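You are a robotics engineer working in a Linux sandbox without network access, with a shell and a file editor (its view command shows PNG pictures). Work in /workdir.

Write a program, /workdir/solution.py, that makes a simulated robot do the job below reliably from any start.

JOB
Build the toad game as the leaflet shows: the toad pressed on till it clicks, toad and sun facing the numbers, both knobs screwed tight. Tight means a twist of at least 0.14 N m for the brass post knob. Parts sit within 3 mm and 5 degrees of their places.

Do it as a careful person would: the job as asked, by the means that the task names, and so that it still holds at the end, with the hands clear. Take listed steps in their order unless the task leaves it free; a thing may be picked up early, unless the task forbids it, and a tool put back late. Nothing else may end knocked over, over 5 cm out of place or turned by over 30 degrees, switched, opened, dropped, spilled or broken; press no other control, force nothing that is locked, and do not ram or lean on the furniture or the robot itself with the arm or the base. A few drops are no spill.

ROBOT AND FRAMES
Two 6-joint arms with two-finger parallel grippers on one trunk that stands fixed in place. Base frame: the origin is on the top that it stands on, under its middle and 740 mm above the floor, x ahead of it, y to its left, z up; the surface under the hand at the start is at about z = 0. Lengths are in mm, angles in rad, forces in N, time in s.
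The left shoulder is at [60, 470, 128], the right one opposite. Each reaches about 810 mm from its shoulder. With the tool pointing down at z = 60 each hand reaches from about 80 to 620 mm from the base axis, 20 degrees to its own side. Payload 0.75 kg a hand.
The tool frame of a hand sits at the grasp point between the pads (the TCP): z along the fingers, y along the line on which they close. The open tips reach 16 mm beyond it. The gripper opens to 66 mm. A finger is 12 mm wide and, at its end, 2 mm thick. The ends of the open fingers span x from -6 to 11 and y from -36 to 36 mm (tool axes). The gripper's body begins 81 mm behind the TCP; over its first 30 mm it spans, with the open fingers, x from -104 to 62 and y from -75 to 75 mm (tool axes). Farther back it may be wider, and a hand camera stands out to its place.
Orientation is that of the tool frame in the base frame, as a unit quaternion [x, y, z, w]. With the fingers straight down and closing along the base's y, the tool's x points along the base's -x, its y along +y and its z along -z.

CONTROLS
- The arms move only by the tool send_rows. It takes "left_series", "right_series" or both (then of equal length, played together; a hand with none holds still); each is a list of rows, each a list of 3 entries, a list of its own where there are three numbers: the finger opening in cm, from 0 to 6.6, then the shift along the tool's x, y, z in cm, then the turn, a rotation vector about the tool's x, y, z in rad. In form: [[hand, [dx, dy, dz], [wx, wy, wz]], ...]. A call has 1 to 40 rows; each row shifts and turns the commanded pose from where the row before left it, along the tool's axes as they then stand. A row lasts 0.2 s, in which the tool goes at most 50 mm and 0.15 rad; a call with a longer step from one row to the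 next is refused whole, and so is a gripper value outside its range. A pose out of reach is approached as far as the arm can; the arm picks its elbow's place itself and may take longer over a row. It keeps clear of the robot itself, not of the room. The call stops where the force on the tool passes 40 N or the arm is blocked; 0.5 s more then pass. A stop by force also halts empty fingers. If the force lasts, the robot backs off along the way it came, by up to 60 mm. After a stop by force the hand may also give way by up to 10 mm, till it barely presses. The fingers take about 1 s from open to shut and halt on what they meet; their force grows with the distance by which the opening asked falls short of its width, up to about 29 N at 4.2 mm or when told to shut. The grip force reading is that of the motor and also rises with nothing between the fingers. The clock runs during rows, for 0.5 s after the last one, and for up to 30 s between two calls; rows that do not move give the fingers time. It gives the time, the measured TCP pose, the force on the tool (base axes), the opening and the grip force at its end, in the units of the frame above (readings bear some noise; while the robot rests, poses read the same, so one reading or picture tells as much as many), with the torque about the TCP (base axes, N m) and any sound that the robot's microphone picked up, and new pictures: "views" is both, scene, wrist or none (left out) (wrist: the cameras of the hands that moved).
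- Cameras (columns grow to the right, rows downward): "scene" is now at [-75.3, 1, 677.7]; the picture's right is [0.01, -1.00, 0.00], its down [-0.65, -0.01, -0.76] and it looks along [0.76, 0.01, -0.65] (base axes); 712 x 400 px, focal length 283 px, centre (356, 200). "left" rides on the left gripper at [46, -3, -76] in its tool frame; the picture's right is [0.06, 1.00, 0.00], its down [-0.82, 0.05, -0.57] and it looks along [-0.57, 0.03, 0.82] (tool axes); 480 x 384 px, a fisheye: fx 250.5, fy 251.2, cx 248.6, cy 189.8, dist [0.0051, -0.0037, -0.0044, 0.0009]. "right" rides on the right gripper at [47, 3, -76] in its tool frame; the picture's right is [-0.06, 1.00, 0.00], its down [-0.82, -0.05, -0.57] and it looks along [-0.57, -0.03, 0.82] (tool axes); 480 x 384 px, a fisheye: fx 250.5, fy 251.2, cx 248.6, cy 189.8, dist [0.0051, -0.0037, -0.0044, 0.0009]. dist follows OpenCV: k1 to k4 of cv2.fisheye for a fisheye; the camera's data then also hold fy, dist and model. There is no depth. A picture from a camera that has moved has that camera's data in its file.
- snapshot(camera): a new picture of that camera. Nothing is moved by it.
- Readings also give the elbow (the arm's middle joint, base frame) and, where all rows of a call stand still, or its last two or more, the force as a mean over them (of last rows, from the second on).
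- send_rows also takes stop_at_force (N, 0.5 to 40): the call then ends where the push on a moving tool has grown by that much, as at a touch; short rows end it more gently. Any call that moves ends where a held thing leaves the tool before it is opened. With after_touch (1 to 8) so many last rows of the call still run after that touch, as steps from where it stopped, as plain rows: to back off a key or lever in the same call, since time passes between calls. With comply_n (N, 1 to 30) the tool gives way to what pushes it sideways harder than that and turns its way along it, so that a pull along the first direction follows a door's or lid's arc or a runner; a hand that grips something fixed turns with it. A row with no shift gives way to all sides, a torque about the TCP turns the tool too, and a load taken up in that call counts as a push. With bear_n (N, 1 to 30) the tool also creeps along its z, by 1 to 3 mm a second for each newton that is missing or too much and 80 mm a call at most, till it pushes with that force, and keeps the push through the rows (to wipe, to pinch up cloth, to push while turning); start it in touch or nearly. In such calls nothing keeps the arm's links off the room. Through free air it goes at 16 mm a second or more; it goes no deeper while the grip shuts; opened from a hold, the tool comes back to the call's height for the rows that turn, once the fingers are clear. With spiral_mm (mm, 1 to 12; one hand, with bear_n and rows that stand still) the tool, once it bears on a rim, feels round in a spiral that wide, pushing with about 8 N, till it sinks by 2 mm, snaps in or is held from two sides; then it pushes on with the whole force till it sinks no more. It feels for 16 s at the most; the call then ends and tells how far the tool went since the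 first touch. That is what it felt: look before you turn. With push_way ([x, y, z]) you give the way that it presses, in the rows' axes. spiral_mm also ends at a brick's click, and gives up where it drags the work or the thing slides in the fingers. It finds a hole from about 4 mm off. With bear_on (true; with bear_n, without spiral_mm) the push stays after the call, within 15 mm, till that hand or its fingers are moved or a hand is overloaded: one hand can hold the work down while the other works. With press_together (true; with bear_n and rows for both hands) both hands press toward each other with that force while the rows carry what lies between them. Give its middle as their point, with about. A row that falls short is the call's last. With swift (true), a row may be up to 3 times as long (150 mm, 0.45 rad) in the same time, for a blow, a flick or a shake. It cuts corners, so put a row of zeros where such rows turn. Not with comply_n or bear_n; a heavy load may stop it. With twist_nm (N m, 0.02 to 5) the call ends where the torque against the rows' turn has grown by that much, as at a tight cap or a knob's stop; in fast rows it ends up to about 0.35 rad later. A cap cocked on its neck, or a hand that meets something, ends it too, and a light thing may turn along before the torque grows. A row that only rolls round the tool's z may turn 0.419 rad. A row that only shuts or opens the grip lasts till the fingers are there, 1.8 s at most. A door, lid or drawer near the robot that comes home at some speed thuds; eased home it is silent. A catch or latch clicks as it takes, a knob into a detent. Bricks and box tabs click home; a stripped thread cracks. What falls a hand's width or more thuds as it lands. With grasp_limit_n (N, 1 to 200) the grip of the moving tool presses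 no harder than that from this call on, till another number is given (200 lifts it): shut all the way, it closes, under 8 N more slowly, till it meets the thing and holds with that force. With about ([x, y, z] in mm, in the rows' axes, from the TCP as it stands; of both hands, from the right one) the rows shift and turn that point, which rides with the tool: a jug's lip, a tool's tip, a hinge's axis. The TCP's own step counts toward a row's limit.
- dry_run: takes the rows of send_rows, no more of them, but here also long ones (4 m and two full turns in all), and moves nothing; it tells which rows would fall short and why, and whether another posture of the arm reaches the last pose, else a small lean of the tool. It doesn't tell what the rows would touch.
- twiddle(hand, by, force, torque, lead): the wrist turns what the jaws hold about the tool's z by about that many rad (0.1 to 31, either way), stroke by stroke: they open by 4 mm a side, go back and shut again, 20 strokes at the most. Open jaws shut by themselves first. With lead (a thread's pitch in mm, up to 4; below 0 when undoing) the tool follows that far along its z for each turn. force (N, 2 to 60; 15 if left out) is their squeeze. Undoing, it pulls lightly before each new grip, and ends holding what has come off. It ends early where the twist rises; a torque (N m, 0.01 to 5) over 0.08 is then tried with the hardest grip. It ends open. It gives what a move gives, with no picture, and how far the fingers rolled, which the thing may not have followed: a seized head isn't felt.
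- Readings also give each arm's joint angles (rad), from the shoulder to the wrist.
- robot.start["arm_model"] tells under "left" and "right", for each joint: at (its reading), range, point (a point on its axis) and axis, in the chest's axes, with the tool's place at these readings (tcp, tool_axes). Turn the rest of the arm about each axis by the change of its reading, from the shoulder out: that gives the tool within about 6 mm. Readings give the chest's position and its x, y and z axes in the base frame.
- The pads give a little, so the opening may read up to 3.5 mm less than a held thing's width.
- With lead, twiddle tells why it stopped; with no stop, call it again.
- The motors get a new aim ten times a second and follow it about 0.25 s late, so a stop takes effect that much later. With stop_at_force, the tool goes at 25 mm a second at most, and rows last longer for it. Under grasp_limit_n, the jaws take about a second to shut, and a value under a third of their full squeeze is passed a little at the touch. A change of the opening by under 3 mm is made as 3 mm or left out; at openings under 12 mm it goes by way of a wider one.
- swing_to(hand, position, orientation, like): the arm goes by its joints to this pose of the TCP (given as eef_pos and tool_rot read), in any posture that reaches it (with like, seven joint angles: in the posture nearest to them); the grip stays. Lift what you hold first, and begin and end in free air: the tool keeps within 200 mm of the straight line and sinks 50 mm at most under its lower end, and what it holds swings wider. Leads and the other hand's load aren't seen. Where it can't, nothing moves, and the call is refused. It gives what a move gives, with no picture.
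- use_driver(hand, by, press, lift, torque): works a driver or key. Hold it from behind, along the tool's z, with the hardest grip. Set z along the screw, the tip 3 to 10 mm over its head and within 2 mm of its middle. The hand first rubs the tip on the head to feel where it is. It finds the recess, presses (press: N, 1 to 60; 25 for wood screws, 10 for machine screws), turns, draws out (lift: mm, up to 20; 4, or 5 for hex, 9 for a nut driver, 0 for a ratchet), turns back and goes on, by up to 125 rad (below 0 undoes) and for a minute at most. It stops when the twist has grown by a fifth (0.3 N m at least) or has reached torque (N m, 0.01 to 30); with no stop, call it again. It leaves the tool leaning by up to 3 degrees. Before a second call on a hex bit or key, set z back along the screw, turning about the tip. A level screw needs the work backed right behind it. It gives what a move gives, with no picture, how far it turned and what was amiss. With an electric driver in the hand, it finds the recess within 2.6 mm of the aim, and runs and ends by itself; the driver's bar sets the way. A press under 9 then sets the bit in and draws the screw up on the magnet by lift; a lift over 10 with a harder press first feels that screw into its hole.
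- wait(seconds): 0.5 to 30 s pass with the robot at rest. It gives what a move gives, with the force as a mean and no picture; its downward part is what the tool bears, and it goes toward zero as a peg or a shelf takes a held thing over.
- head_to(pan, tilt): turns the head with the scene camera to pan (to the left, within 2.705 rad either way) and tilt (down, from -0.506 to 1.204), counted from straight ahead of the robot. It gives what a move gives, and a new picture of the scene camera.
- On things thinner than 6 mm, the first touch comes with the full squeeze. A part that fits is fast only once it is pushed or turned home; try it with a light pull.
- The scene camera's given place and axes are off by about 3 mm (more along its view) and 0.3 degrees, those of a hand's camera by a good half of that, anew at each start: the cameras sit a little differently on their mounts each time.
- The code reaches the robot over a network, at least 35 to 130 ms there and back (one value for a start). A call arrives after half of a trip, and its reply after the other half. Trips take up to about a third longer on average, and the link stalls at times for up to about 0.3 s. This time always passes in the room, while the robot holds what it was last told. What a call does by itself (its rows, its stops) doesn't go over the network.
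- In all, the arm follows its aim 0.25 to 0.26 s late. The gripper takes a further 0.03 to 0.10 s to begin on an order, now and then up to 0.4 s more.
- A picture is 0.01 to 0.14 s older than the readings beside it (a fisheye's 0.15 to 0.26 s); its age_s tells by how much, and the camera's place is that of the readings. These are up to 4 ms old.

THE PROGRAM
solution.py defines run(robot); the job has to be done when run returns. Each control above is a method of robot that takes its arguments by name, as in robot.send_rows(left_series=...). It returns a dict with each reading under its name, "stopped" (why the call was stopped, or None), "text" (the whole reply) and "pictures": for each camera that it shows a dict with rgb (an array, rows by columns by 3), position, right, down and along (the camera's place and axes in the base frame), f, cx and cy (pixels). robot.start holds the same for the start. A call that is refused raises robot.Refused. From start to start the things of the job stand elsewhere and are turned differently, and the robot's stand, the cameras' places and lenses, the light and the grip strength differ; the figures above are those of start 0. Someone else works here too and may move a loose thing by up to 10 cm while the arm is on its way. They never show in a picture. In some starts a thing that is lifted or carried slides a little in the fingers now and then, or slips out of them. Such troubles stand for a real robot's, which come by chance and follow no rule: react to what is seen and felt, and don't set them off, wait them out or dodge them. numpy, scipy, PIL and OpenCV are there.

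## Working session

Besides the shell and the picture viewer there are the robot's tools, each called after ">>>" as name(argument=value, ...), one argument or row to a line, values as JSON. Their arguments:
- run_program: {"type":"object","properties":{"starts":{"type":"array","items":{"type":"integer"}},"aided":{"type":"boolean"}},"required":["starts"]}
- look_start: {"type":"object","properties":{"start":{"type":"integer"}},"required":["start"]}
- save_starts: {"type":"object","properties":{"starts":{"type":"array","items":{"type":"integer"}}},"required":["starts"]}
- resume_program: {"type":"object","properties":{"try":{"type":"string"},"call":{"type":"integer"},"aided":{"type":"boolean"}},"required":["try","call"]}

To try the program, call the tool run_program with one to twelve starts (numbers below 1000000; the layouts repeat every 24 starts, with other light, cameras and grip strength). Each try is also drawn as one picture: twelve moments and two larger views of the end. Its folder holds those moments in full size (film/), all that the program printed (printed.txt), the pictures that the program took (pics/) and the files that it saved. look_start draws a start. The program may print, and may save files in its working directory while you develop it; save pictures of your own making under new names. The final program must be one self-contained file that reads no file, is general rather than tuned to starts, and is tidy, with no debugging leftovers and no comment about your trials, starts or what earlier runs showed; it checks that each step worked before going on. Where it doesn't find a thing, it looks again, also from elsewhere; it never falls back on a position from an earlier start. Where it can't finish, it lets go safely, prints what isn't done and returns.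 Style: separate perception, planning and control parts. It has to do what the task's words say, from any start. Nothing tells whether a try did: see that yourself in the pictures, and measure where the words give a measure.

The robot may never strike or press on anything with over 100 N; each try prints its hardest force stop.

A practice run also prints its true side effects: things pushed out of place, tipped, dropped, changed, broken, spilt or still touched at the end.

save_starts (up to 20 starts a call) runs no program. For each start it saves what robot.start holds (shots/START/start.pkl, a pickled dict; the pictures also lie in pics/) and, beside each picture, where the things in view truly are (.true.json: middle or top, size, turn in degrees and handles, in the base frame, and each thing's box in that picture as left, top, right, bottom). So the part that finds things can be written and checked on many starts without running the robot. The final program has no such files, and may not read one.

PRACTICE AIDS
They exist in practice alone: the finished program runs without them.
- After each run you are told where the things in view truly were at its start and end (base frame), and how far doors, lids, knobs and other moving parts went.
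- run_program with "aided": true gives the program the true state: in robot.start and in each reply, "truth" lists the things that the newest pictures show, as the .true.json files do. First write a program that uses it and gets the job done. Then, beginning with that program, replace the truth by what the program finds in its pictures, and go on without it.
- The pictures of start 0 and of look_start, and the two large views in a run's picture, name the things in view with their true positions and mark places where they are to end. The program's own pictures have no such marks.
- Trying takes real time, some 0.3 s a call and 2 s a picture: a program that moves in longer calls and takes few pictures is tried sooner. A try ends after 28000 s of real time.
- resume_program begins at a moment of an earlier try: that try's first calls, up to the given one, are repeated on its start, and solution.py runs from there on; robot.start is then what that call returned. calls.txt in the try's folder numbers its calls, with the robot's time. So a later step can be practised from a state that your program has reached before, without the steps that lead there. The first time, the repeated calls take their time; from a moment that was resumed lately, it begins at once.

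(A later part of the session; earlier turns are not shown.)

```bash
cd /workdir; cat src/a_geometry.py src/b_models.py
```

```text
import collections
import copy
import functools
import itertools
import math

import cv2
import numpy as np
from scipy import ndimage
from scipy.spatial import ConvexHull
from scipy.spatial.distance import cdist
from scipy.spatial.transform import Rotation


class Trouble(Exception):
    """Something did not work as planned."""


# =============================================================================
# GEOMETRY: poses are 4 x 4 matrices, lengths are mm, angles rad
# =============================================================================
DEG = math.pi / 180
EX, EY, EZ = np.eye(3)


def unit(v):
    v = np.asarray(v, float)
    return v / np.maximum(np.linalg.norm(v, axis=-1, keepdims=True), 1e-12)


def norm(v):
    return float(np.linalg.norm(v))


def wrap(angle, period=2 * math.pi):
    return (angle + period / 2) % period - period / 2


def pose(rotation=None, position=None):
    T = np.eye(4)
    if rotation is not None:
        T[:3, :3] = rotation
    if position is not None:
        T[:3, 3] = position
    return T


def shift(x=0.0, y=0.0, z=0.0):
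    return pose(position=(x, y, z))


def rotation(vector):
    return cv2.Rodrigues(np.asarray(vector, float).reshape(3, 1))[0]


def rotvec(R):
    return Rotation.from_matrix(R[:3, :3]).as_rotvec()


def turn(axis, angle):
    """The pose that turns about a unit axis; a stack of them for a row of angles."""
    angle, cross = np.asarray(angle, float)[..., None, None], np.zeros((4, 4))
    cross[:3, :3] = np.cross(np.eye(3), axis)
    return np.eye(4) + np.sin(angle) * cross + (1 - np.cos(angle)) * (cross @ cross)


def slide(axis, distance):
    """The pose that shifts along an axis; a stack of them for a row of distances."""
    return np.eye(4) + np.asarray(distance, float)[..., None, None] * (pose(position=axis) - np.eye(4))


def combos(*factors):
    """All products of one pose from each factor, which is a pose or a stack of them."""
    poses = np.eye(4)[None]
    for factor in factors:
        poses = (poses[:, None] @ np.reshape(factor, (1, -1, 4, 4))).reshape(-1, 4, 4)
    return poses


def span(low, high, step):
    return np.arange(low, high + step / 100, step)


def turns(axis, step_deg, low_deg=0, high_deg=359):
    return turn(axis, span(low_deg, high_deg, step_deg) * DEG)


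def flat(x, y, yaw, z=0.0):
    """An upright pose."""
    return shift(x, y, z) @ turn(EZ, yaw)


def inv(T):
    back = np.array(T, float)
    back[..., :3, :3] = np.swapaxes(T[..., :3, :3], -1, -2)
    back[..., :3, 3:] = -back[..., :3, :3] @ T[..., :3, 3:]
    return back


def apply(T, points):
    """The points moved by a pose, or by each of a stack of poses."""
    return np.asarray(points, float) @ np.swapaxes(T[..., :3, :3], -1, -2) + (T[:, None, :3, 3] if T.ndim > 2 else T[:3, 3])


def moved(T, vector):
    """T shifted along the axes of the frame that it is given in."""
    return pose(position=vector) @ T


def yaw_of(T):
    return math.atan2(T[1, 0] - T[0, 1], T[0, 0] + T[1, 1])


def tilt_of(T):
    return math.acos(np.clip(T[2, 2], -1, 1))


def step_pose(step):
    """The pose of a small step: three shifts, then a rotation vector."""
    return pose(rotation(step[3:]), step[:3])


def step_between(A, B):
    """The step, in the axes of A, that leads from A to B."""
    D = inv(A) @ B
    return np.r_[D[:3, 3], rotvec(D)]


def blend(A, B, share):
    return A @ step_pose(step_between(A, B) * share)


def gap_between(A, B):
    step = step_between(A, B)
    return norm(step[:3]), norm(step[3:])


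class Solid:
    """A convex body, given by its corners in the frame `place`, in which its bounding box is taken too."""

    def __init__(self, corners, colour, place=np.eye(4), edges=True):
        low, high = np.min(corners, axis=0), np.max(corners, axis=0)
        self.box_pose, self.box_half = place @ pose(position=(low + high) / 2), (high - low) / 2
        self.corners = apply(place, corners)
        self.colour, self.has_edges = colour, edges
        self.hull = ConvexHull(self.corners)
        _, first = np.unique(self.hull.equations.round(4) + 0.0, axis=0, return_index=True)
        self.planes = self.hull.equations[first]
        self.centre = (self.corners.min(0) + self.corners.max(0)) / 2
        self.radius = np.linalg.norm(self.corners - self.centre, axis=1).max()

    def depth(self, points):
        """Below zero inside; outside, a lower bound of the distance."""
        return (points @ self.planes[:, :3].T + self.planes[:, 3]).max(-1)

    def creases(self):
        """Each edge as its two ends and the normals of its two faces."""
        hull = self.hull
        for i, others in enumerate(hull.neighbors):
            for k, j in enumerate(others):
                a, b = hull.equations[i, :3], hull.equations[j, :3]
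                if i < j and a @ b < 0.9999:
                    p, q = self.corners[np.delete(hull.simplices[i], k)]
                    yield p, q, a, b

    def skin(self, spacing):
        """Points spread evenly over the faces, with their normals."""
        a, b, c = self.corners[self.hull.simplices].transpose(1, 0, 2)
        area = np.cumsum(np.linalg.norm(np.cross(b - a, c - a), axis=1) / 2)
        k = np.arange(int(area[-1] / spacing ** 2) + 1)
        face = np.searchsorted(area, (k + 0.5) / len(k) * area[-1])
        u, v = np.sqrt((0.5 + k * 0.7548777) % 1)[:, None], ((0.5 + k * 0.5698403) % 1)[:, None]
        return (1 - u) * a[face] + u * (1 - v) * b[face] + u * v * c[face], self.hull.equations[face, :3]

    def crossing(self, eye, rays):
        """Where the rays eye + t * ray enter and leave."""
        slope = rays @ self.planes[:, :3].T
        height = eye @ self.planes[:, :3].T + self.planes[:, 3]
        t = -height / np.where(np.abs(slope) < 1e-9, 1e-9, slope)
        entering = slope <= -1e-9
        return np.where(entering, t, -np.inf).max(1), np.where(entering, np.inf, t).min(1)


def box(xs, ys, zs, colour, **options):
    return Solid(list(itertools.product(xs, ys, zs)), colour, **options)


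def prism(outline, ys, colour, **options):
    """A convex outline in x and z, drawn out along y."""
    return Solid([(x, y, z) for x, z in outline for y in ys], colour, **options)


def ring(radius, sides):
    angles = np.arange(sides) * 2 * math.pi / sides
    return radius * np.c_[np.cos(angles), np.sin(angles)]


def lathe(profile, colour, place=np.eye(4), sides=24, stretch=1.0, **options):
    """A convex body of revolution about z; the profile lists radius and height."""
    corners = [(x, y, z) for radius, z in profile for x, y in ring(radius, sides)]
    return Solid(np.multiply(corners, stretch), colour, place, **options)


def ellipsoid(radii, colour, place):
    profile = [(math.cos(a), math.sin(a)) for a in np.linspace(-1.35, 1.35, 8)]
    return lathe(profile, colour, place, sides=16, stretch=np.multiply(radii, 1.012))


class Shape:
    """A thing made of convex solids, with the points that vision and planning work on.

    Edge points have a direction and two face normals; a soft edge shows only as an outline.
    Holes are round and go through along z: x, y, radius, bottom, top.
    Marks are the points that have to come to their places; the corners of the footprint if none are given.
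    """

    def __init__(self, solids, spacing=2.0, holes=(), symmetries=(), marks=None):
        self.solids, self.holes, self.spacing = solids, holes, spacing
        self.symmetries = [np.eye(4), *symmetries]
        self.corners = np.vstack([solid.corners for solid in solids])
        self.low, self.high = self.corners.min(0), self.corners.max(0)
        self.centre = (self.low + self.high) / 2
        self.radius = np.linalg.norm(self.corners - self.centre, axis=1).max()
        self.marks = np.array(marks or list(itertools.product(*zip(self.low[:2], self.high[:2]), [0])), float)
        self.box_poses = np.array([solid.box_pose for solid in solids])
        self.box_halves = np.array([solid.box_half for solid in solids])
        self._sample_edges()
        self._sample_skin()

    def depth(self, points):
        depth = np.min([solid.depth(points) for solid in self.solids], axis=0)
        for x, y, radius, _, _ in self.holes:
            depth = np.maximum(depth, radius - np.hypot(points[:, 0] - x, points[:, 1] - y))
        return depth

    def _sample_edges(self):
        rows = [np.zeros((0, 13))]
        for solid in self.solids:
            for p, q, a, b in solid.creases() if solid.has_edges else ():
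                count = max(1, round(norm(q - p) / self.spacing))
                along = (np.arange(count)[:, None] + 0.5) / count
                rest = np.r_[unit(q - p), a, b, norm(q - p) / count]
                rows.append(np.c_[p + along * (q - p), np.tile(rest, (count, 1))])
        rows = np.vstack(rows)
        point, a, b = rows[:, :3], rows[:, 6:9], rows[:, 9:12]
        across = unit(a - b)
        beside_a, beside_b = (self.depth(point + 0.1 * n + 0.2 * side * across) < 0 for n, side in ((a, 1), (b, -1)))
        beyond = self.depth(point + 0.15 * unit(a + b)) < 0
        free = ~beside_a & ~beside_b & ~beyond
        inner = beyond & (beside_a != beside_b)
        rows[inner & beside_a, 6:9] = rows[inner & beside_a, 9:12]
        rows[inner & beside_b, 9:12] = rows[inner & beside_b, 6:9]
        soft = np.sum(a * b, axis=1) > math.cos(35 * DEG)
        rows = np.c_[rows, soft & free][free | inner]
        for x, y, radius, _, top in self.holes:
            out = np.c_[ring(1, round(6.3 * radius / self.spacing)), np.zeros(round(6.3 * radius / self.spacing))]
            rest = np.tile([self.spacing, 0], (len(out), 1))
            rows = np.vstack([rows, np.c_[out * radius + (x, y, top), np.cross(EZ, out), np.tile(EZ, (len(out), 1)), -out, rest]])
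        self.point, self.direction, self.normal_a, self.normal_b = (rows[:, k:k + 3] for k in (0, 3, 6, 9))
        self.length, self.soft = rows[:, 12], rows[:, 13] > 0

    def _sample_skin(self):
        parts = [(*solid.skin(2 * self.spacing), solid.colour) for solid in self.solids]
        points, normals = np.vstack([p[0] for p in parts]), np.vstack([p[1] for p in parts])
        colours = np.concatenate([[p[2]] * len(p[0]) for p in parts])
        outer = (self.depth(points + 0.2 * normals) > 0) & (self.depth(points - 0.2 * normals) < 0)
        self.skin, self.skin_normal, self.skin_colour = points[outer], normals[outer], colours[outer]

    def stances(self):
        """The turns that bring it from upright into each way in which it can lie at rest."""
        planes = ConvexHull(self.corners).equations
        heights, downs = -(planes[:, :3] @ self.skin.mean(0) + planes[:, 3]), [-EZ]
        for height, down in sorted(zip(heights, planes[:, :3]), key=lambda pair: pair[0]):
            steady = np.all(height * (planes[:, :3] @ down) < heights + 1e-3)
            if steady and max(S[:3, :3] @ down @ other for S in self.symmetries for other in downs) < math.cos(18 * DEG):
                downs.append(down)
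        return np.array([turn(unit(np.cross(down + 1e-6, -EZ)), math.acos(np.clip(-down[2], -1, 1))) for down in downs])

    def laid(self, turns):
        """Poses with these turns in which it touches z = 0, with its middle over the origin."""
        offsets = np.c_[apply(turns, [self.centre])[:, 0, :2], apply(turns, self.corners)[..., 2].min(1)]
        return np.array([moved(T, -offset) for T, offset in zip(turns, offsets)])

    def hit(self, eye, rays):
        """The least t at which each ray eye + t * ray meets the shape; inf where it misses."""
        nearest = np.full(len(rays), np.inf)
        ways = unit(rays)

        def passing(body, index):
            offset = body.centre - eye
            return index[offset @ offset - np.maximum(ways[index] @ offset, 0) ** 2 < body.radius ** 2]

        close = passing(self, np.arange(len(rays)))
        for solid in self.solids if len(close) else ():
            near = passing(solid, close)
            if len(near):
                enter, leave = solid.crossing(eye, rays[near])
                met = (enter < leave) & (leave > 0)
                nearest[near[met]] = np.minimum(nearest[near[met]], enter[met])
        return nearest
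# =============================================================================
# MODELS: each thing stands on z = 0 of its own frame; the game's front is -y
# =============================================================================
SIGNS = (1, -1)
HALF_TURN = turn(EZ, math.pi)
FLOOR_Z, LEDGE_Z, WALL_Z, POST_Z, STUD_Z = 10.0, 58.0, 66.0, 106.0, 117.0
TRAY_Z, RIM_Z, DECK_REST_Z, WHEEL_HUB_Z = 5.0, 12.0, 23.0, 10.8
POSTS = [np.array([122.0 * a, 98.0 * b]) for a in SIGNS for b in SIGNS]
RACKS = {"sun board": (122,), "side board": (76, 30), "divider": (-16, -62)}


def cabinet_shape():
    def wood(xs, ys, zs, side=1):
        return box(np.multiply(xs, side), ys, zs, "wood")

    solids = [wood((-100, 100), (-78, 78), (0, FLOOR_Z)), wood((-134, 134), (86.2, 110), (0, WALL_Z)),
              wood((-110.2, 110.2), (78, 86.2), (0, LEDGE_Z)), wood((-110.2, 110.2), (-110, -78), (0, 30)),
              wood((-110.2, 110.2), (-110, -86.2), (LEDGE_Z, WALL_Z))]
    upper = (WALL_Z, POST_Z)
    for side in SIGNS:
        solids += [wood(*ranges, side) for ranges in (
            ((110.2, 134), (-110, 86.2), (0, WALL_Z)), ((100, 110.2), (-86.2, 78), (0, LEDGE_Z)),
            ((110.2, 118.5), (86.2, 95.6), upper), ((125.5, 134), (86.2, 94), upper),
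            ((117, 134), (94, 110), upper), ((110.2, 117), (102.6, 110), upper),
            ((110.2, 118.5), (-94, -86.2), upper), ((125.5, 134), (-94, -86.2), upper), ((110.2, 134), (-110, -94), upper))]
        for rib in ((26, 30.6), (39.6, 44)):
            solids += [wood(rib, (68.4, 78), (FLOOR_Z, 50), side), wood(rib, (-78, -68.4), (FLOOR_Z, 30), side)]
        solids.append(lathe([(2.8, POST_Z), (2.8, STUD_Z - 1.5), (1.8, STUD_Z - 0.5)], "brass", shift(124.6 * side, 101), sides=12))
    return Shape(solids, 2.5)


def deck_shape():
    peg = [(a * half, 30 + b * half, z) for a in SIGNS for b in SIGNS for half, z in ((7, 8), (7, 18.2), (5.7, 19.8))]
    solids = [box((-109, 109), (-85, 85), (0, 8), "green"), Solid(peg, "brass")]
    for side in SIGNS:
        solids += [lathe([(2.9, 8), (2.9, 15.8), (1.9, 17)], "brass", shift(x * side, -45), sides=12) for x in (44, 96)]
        xs = (21.5 * side, 25.5 * side)
        solids.append(box(xs, (-54, -36), (8, 23.2), "brass"))
        prong = ((3.1, 23.2), (9, 23.2), (9, 33.8), (5.9, 33.8), (3.1, 28.5))
        solids += [Solid([(x, y * half - 45, z) for x in xs for y, z in prong], "brass") for half in SIGNS]
    holes = [(70 * a, 45 * b, 15.8, 0, 8) for a in SIGNS for b in SIGNS] + [(0, -45, 17.7, 0, 8)]
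    return Shape(solids, 2.0, holes)


def board_shape(length, heights, colour, dome=None, prints=()):
    """A board as it shows, which is a little less than its size, for its edges are rounded."""
    solids, height = [box((-length / 2, length / 2), (-3, 3), heights, colour), *prints], heights[1]
    for angles in np.linspace(0, math.pi / 2, 13)[np.add.outer((0, 4, 8), range(5))] if dome else ():
        outline = [(side * dome[0] * math.cos(a), height + dome[1] * math.sin(a)) for a in angles for side in SIGNS]
        solids.append(prism(outline, (-3, 3), colour))
    return Shape(solids, 2.0, symmetries=() if prints else [HALF_TURN])


def toad_shape():
    def lump(radii, centre, pitch_deg=0, colour="brass"):
        return ellipsoid(radii, colour, shift(*centre) @ turn(EX, pitch_deg * DEG))

    solids = [lathe([(22.6, 0), (22.6, 15.7)], "brass", sides=32), lump((17.4, 21.6, 13.6), (0, 3.1, 28.9), -34),
              lump((15.6, 12.7, 5.8), (0, -15, 47.2), -29), lump((14.4, 9.1, 4.8), (0, -19.8, 33.9), 19),
              lump((12, 8.9, 4.9), (0, -17, 41.4), colour="dark")]
    for side in SIGNS:
        solids += [lump((5.9, 12.2, 6.4), (16.9 * side, 7, 19.9)), lump((4.5, 4.5, 10.4), (11.7 * side, -12.8, 22)),
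                   lump((4.3, 3.9, 4.2), (9.7 * side, -10.7, 52.2))]
    return Shape(solids, 2.0)


def wheel_shape():
    hub = shift(z=WHEEL_HUB_Z)
    solids = [lathe([(2.2, -31), (2.2, 31)], "chrome", hub @ turn(EY, math.pi / 2), sides=12)]
    solids += [box((-18.9, 18.9), (-13.9, 13.9), (-1.4, 1.4), "yellow", place=hub @ turn(EX, side * math.pi / 4)) for side in SIGNS]
    rolls = combos(hub, turns(EX, 90), inv(hub), turns(EZ, 180))
    return Shape(solids, 1.5, symmetries=rolls[1:], marks=[(24 * side, 0, WHEEL_HUB_Z) for side in SIGNS])


def bridge_shape():
    solids = [lathe([(7.35, 0), (7.35, 12.8)], "chrome", shift(26 * side), sides=16) for side in SIGNS]
    angles = np.linspace(0, math.pi, 17)
    for a, b in zip(angles, angles[1:]):
        outline = [((27.6 + k) * math.cos(t), 12.1 + (22.9 + k) * math.sin(t)) for t in (a, b) for k in (-1.6, 1.6)]
        solids.append(prism(outline, (-5.9, 5.9), "chrome"))
    return Shape(solids, 1.5, symmetries=[HALF_TURN])


def knob_shape():
    dome = [(12.6 * math.cos(a), 12.1 + 6.6 * math.sin(a)) for a in np.linspace(0, 1.35, 5)]
    solids = [lathe([(12.9, 2.5), (12.9, 12.1)], "brass"), lathe(dome, "brass"), lathe([(9.4, 0), (9.4, 2.5)], "brass")]
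    return Shape(solids, 1.5, symmetries=turns(EZ, 15)[1:], marks=[(0, 0, 0), (0, 0, 9)])


def tray_shape(extras):
    def outline(inset):
        return [(a * 116 + (14 - inset) * math.cos(t), b * 136 + (14 - inset) * math.sin(t))
                for k, (a, b) in enumerate(((1, 1), (-1, 1), (-1, -1), (1, -1))) for t in (k + np.linspace(0, 1, 3)) * math.pi / 2]

    outer, inner = outline(0), outline(3)
    solids = [Solid([(x, y, z) for x, y in inner for z in (0, TRAY_Z)], "grey", edges=False)]
    for k in range(len(outer)):
        solids.append(Solid([(*rim[j], z) for rim in (outer, inner) for j in (k - 1, k) for z in (0, RIM_Z)], "grey"))
    return Shape(solids + extras, 4.0)


def leaflet_shape():
    panel = shift(0, -92, 2) @ turn(EX, -29.6 * DEG)
    solids = [box((-210, 210), (-96, 96), (0, 1.5), "paper"), box((-210, 210), (-1, 1), (0, 302), "paper", place=panel)]
    for side in SIGNS:
        strut = [(126 * side + t, y, z) for t in SIGNS for y, z in ((-88, 1.5), (84, 1.5), (28, 208))]
        solids.append(Solid(apply(inv(panel), strut), "paper", panel))
    return Shape(solids, 6.0)


def finger_solids(opening):
    """Both fingers in the tool frame."""
    def inner(z):
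        return 0.089 * (16 - z)

    ends = ((-1.6, 16, 1.85), (8.3, 16, 1.85), (22.8, -56, 26.5), (-26, -56, 16))
    blade = [(x, inner(z) + t, z) for x, z, thickness in ends for t in (0, thickness)]
    lobe = [(17.5 + x, inner(z - 51) + t, z - 51) for x, z in ring(9.3, 12) for t in (0, 18)]
    root = [(x, y, z) for x in (-19, 18) for z in (-80, -58) for y in (inner(z), 25)]
    return [Solid(np.add(corners, (0, opening / 2, 0)) * (1, side, 1), "dark", edges=corners is blade)
            for corners in (blade, lobe, root) for side in SIGNS]


@functools.cache
def hand_shape(opening):
    body = [((-22, 28), (-72, 72), (-112, -80)), ((-30, 24), (-30, 30), (-225, -112)), ((-104, -30), (-23, 23), (-148, -104))]
    return Shape(finger_solids(opening) + [box(*ranges, "dark", edges=False) for ranges in body], 3.0)


SUN = lathe([(18.5, 3), (18.5, 3.05)], "yellow", shift(z=57.5) @ turn(EX, math.pi / 2))
LUGS = [box((54 * a, 66 * a), (y + 3.6 * b, y + 9.6 * b), (TRAY_Z, 19), "pale")
        for ys in RACKS.values() for y in ys for a in SIGNS for b in SIGNS]
BARS = [box((30 * side, 40 * side), (-25, 125), (TRAY_Z, DECK_REST_Z), "pale") for side in SIGNS]
SHAPES = {
    "cabinet": cabinet_shape(), "deck": deck_shape(), "toad": toad_shape(), "wheel": wheel_shape(),
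    "bridge": bridge_shape(), "knob": knob_shape(), "leaflet": leaflet_shape(),
    "divider": board_shape(153.6, (0.6, 46), "pale"), "side board": board_shape(185, (1.5, 39.2), "red", (50, 14)),
    "sun board": board_shape(232, (0.7, 39.6), "cream", (72, 66), [SUN]),
    "board tray": tray_shape(LUGS), "deck tray": tray_shape(BARS),
}
SHAPES["full board tray"] = tray_shape([Solid(solid.corners, solid.colour, shift(0, y, TRAY_Z)) for kind, ys in RACKS.items()
                                        for y in ys for solid in SHAPES[kind].solids if solid is not SUN])

# The leaflet's steps in their order: the part, what it goes on, its places there, and the heights over them at which it may catch.
Step = collections.namedtuple("Step", "kind base places lips")
STEPS = [
    Step("divider", "cabinet", [flat(35 * side, 0, math.pi / 2, FLOOR_Z) for side in SIGNS], (48, 40, 20)),
    Step("deck", "cabinet", [shift(z=LEDGE_Z)], (48, 8)),
    Step("toad", "deck", [shift(0, 30, 8)], (12,)),
    Step("wheel", "deck", [shift(0, -45, 14.8)], (19,)),
    Step("bridge", "deck", [shift(70 * side, -45, 8) for side in SIGNS], (9,)),
    Step("sun board", "cabinet", [shift(0, 99.1, WALL_Z)], (40,)),
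    Step("side board", "cabinet", [flat(122 * side, 0, math.pi / 2, WALL_Z) for side in SIGNS], (40,)),
    Step("knob", "cabinet", [shift(124.6 * side, 101, POST_Z) for side in SIGNS], (12,)),
]

UPPER_ARM_SHAPE = Shape([box((-24, 24), (-24, 24), (0, 300), "dark", edges=False), box((-30, 90), (-42, 42), (265, 335), "dark", edges=False)], 30)
FOREARM_SHAPE = Shape([box((-half, half), (-half, half), zs, "dark", edges=False) for half, zs in ((38, (0, 80)), (24, (80, 190)), (38, (190, 330)))], 30)
OPEN, PAD = 66.0, np.array([3.0, 0.0, 8.0])
UPPER_ARM, FOREARM, HAND = (60.0, 0.0, 300.0), 300.0, 199.7
JOINT_AXES = (EZ, EY, EY, EZ, EY, EZ)
JOINT_LOW = np.array([-2.9, -1.7, 0.6, -2.9, 0.2, -2.92])
JOINT_HIGH = np.array([2.9, 1.15, 2.95, 2.9, 2.1, 2.92])
JOINT_WEIGHT = np.array([550.0, 500.0, 400.0, 200.0, 220.0, 110.0])


class Linkage:
    """The kinematics of one arm; all methods take stacks of joint vectors or poses too."""

    def __init__(self, shoulder):
        self.shoulder = np.asarray(shoulder, float)
        mirror = -np.sign(shoulder[1])
        self.signs = np.array([mirror, 1, 1, mirror, 1, mirror])
        self.lengths = [pose(position=p) for p in (shoulder, 0 * EZ, UPPER_ARM, FOREARM * EZ, 0 * EZ, 0 * EZ)]

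    def frames(self, q):
        T, frames = np.eye(4), []
        for k, axis in enumerate(JOINT_AXES):
            T = T @ self.lengths[k] @ turn(axis, self.signs[k] * q[..., k])
            frames.append(T)
        return frames + [T @ shift(z=HAND)]

    def tool(self, q):
        return self.frames(q)[-1]

    @staticmethod
    def outreach(q):
        """How far the wrist stands out from the shoulder's upright axis."""
        return UPPER_ARM[0] * np.cos(q[..., 1]) + UPPER_ARM[2] * np.sin(q[..., 1]) + FOREARM * np.sin(q[..., 1] + q[..., 2])

    def joints(self, T, limited=True):
        """The elbow-up joint angles for tool poses; nan where there are none."""
        R = T[..., :3, :3]
        wrist = T[..., :3, 3] - HAND * R[..., 2] - self.shoulder
        upper, knee = norm(UPPER_ARM), math.atan2(UPPER_ARM[0], UPPER_ARM[2])
        cosine = (np.sum(wrist ** 2, axis=-1) - upper ** 2 - FOREARM ** 2) / (2 * upper * FOREARM)
        bend = np.arccos(np.clip(cosine, -1, 1))
        heading = np.arctan2(wrist[..., 1], wrist[..., 0])
        lean = (np.arctan2(np.hypot(wrist[..., 0], wrist[..., 1]), wrist[..., 2])
                - np.arctan2(FOREARM * np.sin(bend), upper + FOREARM * np.cos(bend)))
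        M = (turn(EY, -lean - bend) @ turn(EZ, -heading))[..., :3, :3] @ R
        q = self.signs * np.stack([heading, lean - knee, bend + knee, np.arctan2(M[..., 1, 2], M[..., 0, 2]),
                                   np.arccos(np.clip(M[..., 2, 2], -1, 1)), np.arctan2(M[..., 2, 1], -M[..., 2, 0])], axis=-1)
        if limited:
            q[np.any((q < JOINT_LOW) | (q > JOINT_HIGH), axis=-1)] = np.nan
        return q
```

```bash
cd /workdir; cat src/c_vision.py
```

```text
# =============================================================================
# PERCEPTION: pictures, and models fitted to their edges and colours
# =============================================================================
# Ranges of log(red / green), log(blue / green) and log(green), each taken relative to the table top.
COLOURS = {
    "wood": ((0.11, 0.62), (-0.6, 0.15), (-4.0, -0.25)), "pale": ((0.06, 0.5), (-0.6, -0.04), (-2.0, 0.4)),
    "red": ((0.5, 2.5), (-0.6, 0.35), (-4.0, 0.0)), "green": ((-1.2, -0.25), (-0.5, 0.15), (-3.0, 0.3)),
    "brass": ((-0.1, 0.45), (-3.0, -0.33), (-2.5, 0.5)), "yellow": ((-0.1, 0.3), (-3.0, -0.38), (-1.6, 0.5)),
    "cream": ((-0.06, 0.12), (-0.25, 0.06), (-1.1, 0.5)), "grey": ((-0.2, 0.0), (0.07, 0.32), (-1.2, 0.2)),
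    "chrome": ((-0.25, 0.13), (-0.17, 0.4), (-2.2, 1.5)),
}


class Picture:
    """One picture with its lens; points are given in the camera's frame (right, down, along)."""

    def __init__(self, data):
        self.rgb = np.asarray(data["rgb"])
        self.height, self.width = self.rgb.shape[:2]
        self.focal = np.array([data["f"], data.get("fy", data["f"])], float)
        self.middle = np.array([data["cx"], data["cy"]], float) - 0.5
        self.lens = np.asarray(data["dist"], float) if data.get("model") == "fisheye" else None
        axes = Rotation.from_matrix(np.c_[data["right"], data["down"], data["along"]]).as_matrix()
        self.reported = pose(axes, data["position"])
        tone = np.sqrt(self.rgb.astype(np.float32) / 255 + 0.02)
        self.tone = cv2.GaussianBlur(tone, (0, 0), 0.6)
        self.white = np.array([190.0, 172.0, 140.0])
        self._maps = {}

    def colour_map(self, colour):
        """How well each pixel fits a colour, from 0 to 1."""
        if colour not in self._maps:
            red, green, blue = np.log((cv2.GaussianBlur(self.rgb.astype(np.float32), (0, 0), 0.7) + 2) / self.white).T
            fits = [np.clip(0.5 + np.minimum(value - low, high - value) / fade, 0, 1)
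                    for value, (low, high), fade in zip((red - green, blue - green, green), COLOURS[colour], (0.08, 0.1, 0.3))]
            fits += [self.standing_out().T] if colour == "chrome" else []
            self._maps[colour] = np.ascontiguousarray(np.prod(fits, axis=0).T, np.float32)
        return self._maps[colour]

    def standing_out(self):
        """How far each pixel differs from the ground round it, from 0 to 1."""
        tone = np.minimum(250 * self.tone, 255).astype(np.uint8)
        differences = [250 * self.tone - 0.5 - cv2.medianBlur(tone, size) for size in (31, 71)]
        contrast = np.max([np.abs(d).mean(2) + 2 * np.abs(d[..., 0] - d[..., 2]) for d in differences], axis=0)
        return cv2.GaussianBlur(np.clip((contrast - 8) / 14, 0, 1), (0, 0), 0.8)

    def edge_maps(self, blur):
        """For eight directions, by how much each pixel is more of an edge than its surroundings."""
        if blur not in self._maps:
            smooth = cv2.GaussianBlur(self.tone, (0, 0), 0.6)
            gx, gy = (cv2.Sobel(smooth, cv2.CV_32F, dx, 1 - dx, scale=1 / 8) for dx in (1, 0))
            xx, xy, yy = (gx * gx).mean(2), (gx * gy).mean(2), (gy * gy).mean(2)
            angle, strength = 0.5 * np.arctan2(2 * xy, xx - yy), (xx + yy) / (xx + yy + 0.015 ** 2)
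            layers = [(strength * np.cos(angle - k * math.pi / 8) ** 8).astype(np.float32) for k in range(8)]
            self._maps[blur] = np.array([cv2.GaussianBlur(a, (0, 0), blur) - cv2.GaussianBlur(a, (0, 0), 3 * blur + 2) for a in layers]) * blur
        return self._maps[blur]

    def _bend(self, angle):
        k, square = self.lens, angle * angle
        return angle * (1 + square * (k[0] + square * (k[1] + square * (k[2] + square * k[3]))))

    def project(self, points):
        if self.lens is None:
            return points[..., :2] / np.maximum(points[..., 2:], 1.0) * self.focal + self.middle
        side = np.maximum(np.hypot(points[..., 0], points[..., 1]), 1e-9)
        bent = self._bend(np.minimum(np.arctan2(side, points[..., 2]), 1.7))
        return points[..., :2] * (bent / side)[..., None] * self.focal + self.middle

    def rays(self, pixels):
        plane = (np.asarray(pixels, float) - self.middle) / self.focal
        if self.lens is None:
            return unit(np.concatenate([plane, np.ones_like(plane[..., :1])], axis=-1))
        bent = np.maximum(np.linalg.norm(plane, axis=-1, keepdims=True), 1e-9)
        angle = bent.copy()
        for _ in range(4):
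            angle += bent - self._bend(angle)
        return np.concatenate([plane / bent * np.sin(angle), np.cos(angle)], axis=-1)

    def slopes(self, points):
        """How the pixels change with the points: n x 2 x 3."""
        here = self.project(points)
        return np.stack([(self.project(points + 0.01 * axis) - here) / 0.01 for axis in np.eye(3)], axis=-1)

    def grid(self, step):
        """Every so many pixels, as rows by columns by 2."""
        return np.stack(np.meshgrid(np.arange(0, self.width, step), np.arange(0, self.height, step)), axis=-1) + (step - 1) / 2

    def contains(self, pixels, margin=3):
        inside = np.all((pixels >= margin) & (pixels <= np.array([self.width, self.height]) - 1 - margin), axis=-1)
        if self.lens is None:
            return inside
        return inside & (np.linalg.norm(pixels - self.middle, axis=-1) < 262 - margin)


def lookup(image, pixels):
    """The image at the pixels (... x 2), interpolated."""
    grid = pixels.reshape(-1, 2).astype(np.float32)
    count = len(grid)
    grid = np.resize(grid, (count // 512 + 1, 512, 2)) if count else np.zeros((1, 512, 2), np.float32)
    values = cv2.remap(image, grid, None, cv2.INTER_LINEAR, borderMode=cv2.BORDER_REPLICATE)
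    return values.reshape(-1, *image.shape[2:])[:count].reshape(pixels.shape[:-1] + image.shape[2:])


class Link:
    """A pose that a fit may change; it is drawn back to its home."""
    pinned = False

    def __init__(self, T):
        self.set(T)
        self.covariance = np.zeros((6, 6))

    def set(self, T):
        self.T, self.home, self.pinned = T.copy(), T.copy(), False

    def accept(self, looseness):
        """Moves the home, unless it is pinned, to where a fit has put the link, along the axes on which it is loose."""
        loose = np.r_[np.broadcast_to(looseness[0], 3) > 0.4, np.broadcast_to(looseness[1], 3) > 0.4]
        self.home = self.home @ step_pose(step_between(self.home, self.T) * loose * (not self.pinned))


def chain_pose(chain):
    return functools.reduce(np.matmul, [link.T for link in chain], np.eye(4))


class Item:
    """A shape at the end of a chain of links."""

    def __init__(self, shape, chain):
        self.shape, self.chain = shape, list(chain)

    @property
    def T(self):
        return chain_pose(self.chain)


class View:
    """A picture, the links to its camera, the items that may show in it, where it is blind, and its loose links."""

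    def __init__(self, picture, chain, items=(), blind=None, free=()):
        self.picture, self.chain, self.items, self.free = picture, list(chain), list(items), dict(free)
        self.blind = np.zeros((picture.height, picture.width), np.uint8) if blind is None else blind

    @property
    def T(self):
        return chain_pose(self.chain)

    def pixels(self, points):
        return self.picture.project(apply(inv(self.T), points))

    def first_hits(self, rays, items):
        """For rays from the camera (base axes), how many of their lengths away the nearest of some items lies."""
        eye, nearest = self.T[:3, 3], np.full(len(rays), np.inf)
        for item in items:
            back = inv(item.T)
            nearest = np.minimum(nearest, item.shape.hit(apply(back, eye), rays @ back[:3, :3].T))
        return nearest

    def in_sight(self, points):
        """Which points of the base frame the picture shows."""
        local = apply(inv(self.T), points)
        pixels = self.picture.project(local)
        shown = self.picture.contains(pixels) & (local[:, 2] > 5) & (lookup(self.blind, pixels) == 0)
        rays = points[shown] - self.T[:3, 3]
        shown[shown] = self.first_hits(rays, self.items) > 1 - 0.6 / np.linalg.norm(rays, axis=1)
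        return shown

    def shows_well(self, points):
        """Which points of the ground a small thing would be seen on, whole and from near enough."""
        near = np.linalg.norm(points - self.T[:3, 3], axis=1) < 1.5 * self.picture.focal[0]
        return near & self.in_sight(points + 4 * EZ) & self.in_sight(points + 30 * EZ)

    def share_shown(self, item):
        """The share of an item that neither lies out of the picture nor behind something else."""
        bare = View(self.picture, self.chain, self.others(item), self.blind)
        return bare.in_sight(apply(item.T, item.shape.centre + 0.85 * (item.shape.point[::5] - item.shape.centre))).mean()

    def depth_map(self, items, step=3):
        """How far each pixel sees among some items; 0 where the picture is blind."""
        grid = self.picture.grid(step)
        depth = self.first_hits(self.picture.rays(grid.reshape(-1, 2)) @ self.T[:3, :3].T, items).reshape(grid.shape[:2])
        depth = np.where(self.picture.contains(grid), depth, 0).repeat(step, 0).repeat(step, 1)
        return np.where(self.blind, 0, depth[:self.picture.height, :self.picture.width])

    def others(self, item):
        return [other for other in self.items if other.chain[-1] is not item.chain[-1]]

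    def room_for(self, item):
        """How far each pixel sees without an item; 0 where it shows another thing of the same shape."""
        others = self.others(item)
        twins = self.depth_map([other for other in others if other.shape is item.shape])
        return np.where(ndimage.minimum_filter(np.where(twins > 0, twins, np.inf), 5) < np.inf, 0, self.depth_map(others))

    def unexplained(self, item):
        """1 for each pixel, but 0 near the edges of things other than an item."""
        mask = np.ones(self.blind.shape, np.uint8)
        for other in self.others(item):
            index, shape = self.edges(other)[0], other.shape
            points = shape.point[index] + np.linspace(-0.4, 0.4, 5)[:, None, None] * shape.direction[index] * shape.length[index, None]
            pixels = self.pixels(apply(other.T, points.reshape(-1, 3)))
            column, row = np.round(pixels[self.picture.contains(pixels)]).astype(int).T
            mask[row, column] = 0
        return cv2.erode(mask, np.ones((3, 3), np.uint8))

    def edges(self, item):
        """The item's visible edge points: their index and the number of pixels that each stands for."""
        shape = item.shape
        to_camera = inv(self.T) @ item.T
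        sight = unit(inv(to_camera)[:3, 3] - shape.point)
        a, b = np.sum(sight * shape.normal_a, axis=1), np.sum(sight * shape.normal_b, axis=1)
        index = np.flatnonzero(np.where(shape.soft, a * b < 0, (a > 0) | (b > 0)))
        index = index[self.in_sight(apply(item.T, shape.point[index] + 0.1 * (shape.normal_a[index] + shape.normal_b[index])))]
        ends = [self.picture.project(apply(to_camera, shape.point[index] + k * shape.direction[index])) for k in (0, 1)]
        return index, np.linalg.norm(ends[1] - ends[0], axis=1) * shape.length[index]

    def colour_share(self, item):
        """How well the item's visible skin has its colours, and how many pixels it covers."""
        shape, T = item.shape, item.T
        stride = len(shape.skin) // 600 + 1
        skin, normal, colours = shape.skin[::stride], shape.skin_normal[::stride], shape.skin_colour[::stride]
        sight = apply(inv(T), self.T[:3, 3]) - skin
        facing = np.sum(unit(sight) * normal, axis=1)
        shown = (facing > 0.15) & np.isin(colours, list(COLOURS))
        shown[shown] = self.in_sight(apply(T, skin[shown] + 0.3 * normal[shown]))
        area = stride * facing * (2 * shape.spacing * self.picture.focal[0]) ** 2 / np.sum(sight ** 2, axis=1)
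        pixels = self.pixels(apply(T, skin))
        good = sum(area[mine] @ lookup(self.picture.colour_map(colour), pixels[mine])
                   for colour in set(colours[shown]) for mine in [shown & (colours == colour)])
        return good / max(area[shown].sum(), 1e-9), area[shown].sum()


class EdgeMatch:
    """The edges of a picture that lie near the edge points of one item."""
    CANDIDATES = 4

    def __init__(self, view, item):
        self.view, self.item = view, item
        self.index, self.extent = view.edges(item)
        self.points = item.shape.point[self.index]

    def seek(self, reach):
        view = self.view
        to_camera = inv(view.T) @ self.item.T
        self.origin = view.picture.project(apply(to_camera, self.points))
        tangent = unit(view.picture.project(apply(to_camera, self.points + self.item.shape.direction[self.index])) - self.origin)
        self.normal = np.c_[-tangent[:, 1], tangent[:, 0]]
        offsets = np.arange(-reach - 1.5, reach + 1.6, 0.5)
        line = self.origin[:, None] + offsets[:, None] * self.normal[:, None]
        profile = sum(lookup(view.picture.tone, line + k * tangent[:, None]) for k in (-1.5, 0, 1.5)) / 3
        slope = np.sqrt(np.mean((profile[:, 2:] - profile[:, :-2]) ** 2, axis=2))
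        before, here, after = slope[:, :-2], slope[:, 1:-1], slope[:, 2:]
        strength = np.where((here > before) & (here >= after), here, 0)
        place = offsets[2:-2] + 0.25 * (before - after) / np.minimum(before - 2 * here + after, -1e-9)
        best = np.argsort(-strength, axis=1)[:, :self.CANDIDATES]
        strength = np.take_along_axis(strength, best, 1)
        self.offset = np.where(strength > 0, np.take_along_axis(place, best, 1), 0)
        self.trust = strength ** 2 / (strength ** 2 + 0.012 ** 2) * np.sqrt(np.minimum(strength / 0.05, 1))

    def residuals(self, spread):
        """For each point: the way to the edge in pixels, how much it counts, and the point in the camera's frame."""
        local = apply(inv(self.view.T) @ self.item.T, self.points)
        misses = self.offset - np.sum((self.view.picture.project(local) - self.origin) * self.normal, axis=1)[:, None]
        shares = self.trust * np.exp(-0.5 * (misses / spread) ** 2)
        total = shares.sum(1)
        return (shares * misses).sum(1) / (total + 1e-9), total / (total + 0.15), local

    def borne_out(self):
        """The length in pixels of the item's edges that the picture bears out."""
        return float(self.residuals(0.7)[1] @ self.extent) / 0.87


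def link_slopes(chain, sign, world, pull, columns, jacobian):
    """Adds how the residuals change with each free link of a chain."""
    T = np.eye(4)
    for link in chain:
        T = T @ link.T
        if link in columns:
            rows = np.c_[pull @ T[:3, :3], np.cross(world - T[:3, 3], pull) @ T[:3, :3]]
            jacobian[:, columns[link]:columns[link] + 6] += sign * rows


COARSE_FIT, FINE_FIT = (4.0, 2.8, 1.8, 1.1, 0.7), (2.0, 1.1, 0.7)


def fit(sightings, free, spreads=FINE_FIT):
    """Moves the free links so that the items' edges meet those in the pictures.

    Sightings pair a view with an item; `free` tells for each link how far it may stray from its home,
    in mm and in degrees about its own axes. The spreads are the pixel tolerances of the rounds.
    """
    columns = {link: 6 * k for k, link in enumerate(free)}
    stiffness = np.concatenate([np.r_[np.broadcast_to(mm, 3), np.broadcast_to(deg, 3) * DEG] for mm, deg in free.values()]) ** -2.0
    for k, spread in enumerate(spreads):
        if k == 0 or spread == 1.1:
            matches = [EdgeMatch(view, item) for view, item in sightings]
        for match in matches:
            match.seek(math.ceil(2.5 * spread))
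        for _ in range(3):
            hessian = np.diag(stiffness)
            push = stiffness * np.concatenate([step_between(link.T, link.home) for link in free])
            for match in matches:
                if not len(match.points):
                    continue
                miss, share, local = match.residuals(spread)
                camera = match.view.T
                pull = np.einsum("ni,nij->nj", match.normal, match.view.picture.slopes(local)) @ camera[:3, :3].T
                jacobian = np.zeros((len(miss), len(push)))
                link_slopes(match.item.chain, 1, apply(camera, local), pull, columns, jacobian)
                link_slopes(match.view.chain, -1, apply(camera, local), pull, columns, jacobian)
                weighted = jacobian.T * (share * match.extent / (10 * spread ** 2))
                hessian += weighted @ jacobian
                push += weighted @ miss
            covariance = np.linalg.inv(hessian)
            step = covariance @ push
            for link, column in columns.items():
                link.T = link.T @ step_pose(step[column:column + 6])
                link.covariance = covariance[column:column + 6, column:column + 6]
    return matches


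def support(matches):
    """The share of the visible edges that the pictures bear out; little that is visible counts for little."""
    return sum(match.borne_out() for match in matches) / (sum(match.extent.sum() for match in matches) + 12)


def pose_scores(picture, depth, fresh, shape, poses, count, blur):
    """For poses of a shape in the camera's frame: the sums of its edge and colour fits, and of their weights."""
    def seen(points):
        local = apply(poses, points).astype(np.float32)
        pixels = picture.project(local)
        column = np.clip(pixels[..., 0] + 0.5, 0, picture.width - 1).astype(int)
        row = np.clip(pixels[..., 1] + 0.5, 0, picture.height - 1).astype(int)
        return local, pixels, row, column, (local[..., 2] > 5) & (np.linalg.norm(local, axis=-1) < depth[row, column] + 5)

    def facing(points, normals):
        return eyes @ normals.T - np.sum(points * normals, axis=1)

    eyes, random, sums = inv(poses)[:, :3, 3], np.random.default_rng(0), np.zeros((4, len(poses)))
    odds = shape.length * np.where(shape.soft, 0.5, 1)
    k = random.choice(len(odds), count * (4 if shape.soft.mean() > 0.5 else 1), p=odds / odds.sum())
    local, pixels, row, column, shown = seen(shape.point[k])
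    a, b = facing(shape.point[k], shape.normal_a[k]), facing(shape.point[k], shape.normal_b[k])
    weight = shown * np.where(shape.soft[k], 2.0 * (a * b < 0), (a > 0) | (b > 0))
    along = picture.project(local + shape.direction[k] @ np.swapaxes(poses[:, :3, :3], 1, 2)) - pixels
    layer = np.round(np.arctan2(along[..., 1], along[..., 0]) * 8 / math.pi + 4).astype(int) % 8
    sums[0], sums[1] = np.sum(weight * fresh[row, column] * picture.edge_maps(blur)[layer, row, column], axis=1), weight.sum(1)
    for colour in set(shape.skin_colour) & set(COLOURS):
        mine = np.flatnonzero(shape.skin_colour == colour)
        k = random.choice(mine, math.ceil(count * len(mine) / len(shape.skin)))
        _, _, row, column, shown = seen(shape.skin[k])
        weight = shown * np.maximum(facing(shape.skin[k], shape.skin_normal[k]), 0) / np.linalg.norm(eyes, axis=1)[:, None]
        sums[2] += np.sum(weight * picture.colour_map(colour)[row, column], axis=1)
        sums[3] += weight.sum(1)
    return sums


def ranks_within(groups):
    """For each entry, how many earlier ones belong to the same group."""
    order, ranks = np.argsort(groups, kind="stable"), np.zeros(len(groups), int)
    ranks[order] = np.arange(len(groups)) - np.searchsorted(groups[order], groups[order])
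    return ranks


def best_poses(views, item, poses, keep, blur=1.6, cell=1e4):
    """Those of many poses of an item that suit the views best: no two of them alike, and few from one cell of the table."""
    def spread(poses, each):
        cells = np.floor(apply(poses, [shape.centre])[:, 0, :2] / cell + 0.5) @ (1000, 1)
        return poses[np.argsort(ranks_within(cells) // each, kind="stable")]

    shape = item.shape
    masks = [(view.room_for(item), view.unexplained(item) if shape.radius < 50 else view.blind == 0) for view in views]
    for count, survivors in ((24, len(poses) // 12 + 300), (90, 300), (400, 300)):
        sums = np.hstack([sum(pose_scores(view.picture, *mask, shape, inv(view.T) @ poses[k:k + 1500], count, blur)
                              for view, mask in zip(views, masks)) for k in range(0, len(poses), 1500)])
        scores = sums[0] / (sums[1] + 0.15 * count) + 0.8 * sums[2] / (sums[3] + 0.04 * count)
        poses = spread(poses[np.argsort(-scores)], survivors // 20)[:survivors]
    chosen, corners = [], np.array(list(itertools.product(*zip(shape.low, shape.high))))
    while len(poses) and len(chosen) < 6 * keep:
        chosen.append(poses[0])
        apart = np.min([np.linalg.norm(apply(poses, corners) - apply(poses[0] @ S, corners), axis=-1).max(1) for S in shape.symmetries], axis=0)
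        poses = poses[apart > 5 + 0.08 * shape.radius]
    return spread(np.array(chosen), 2)[:keep]
```

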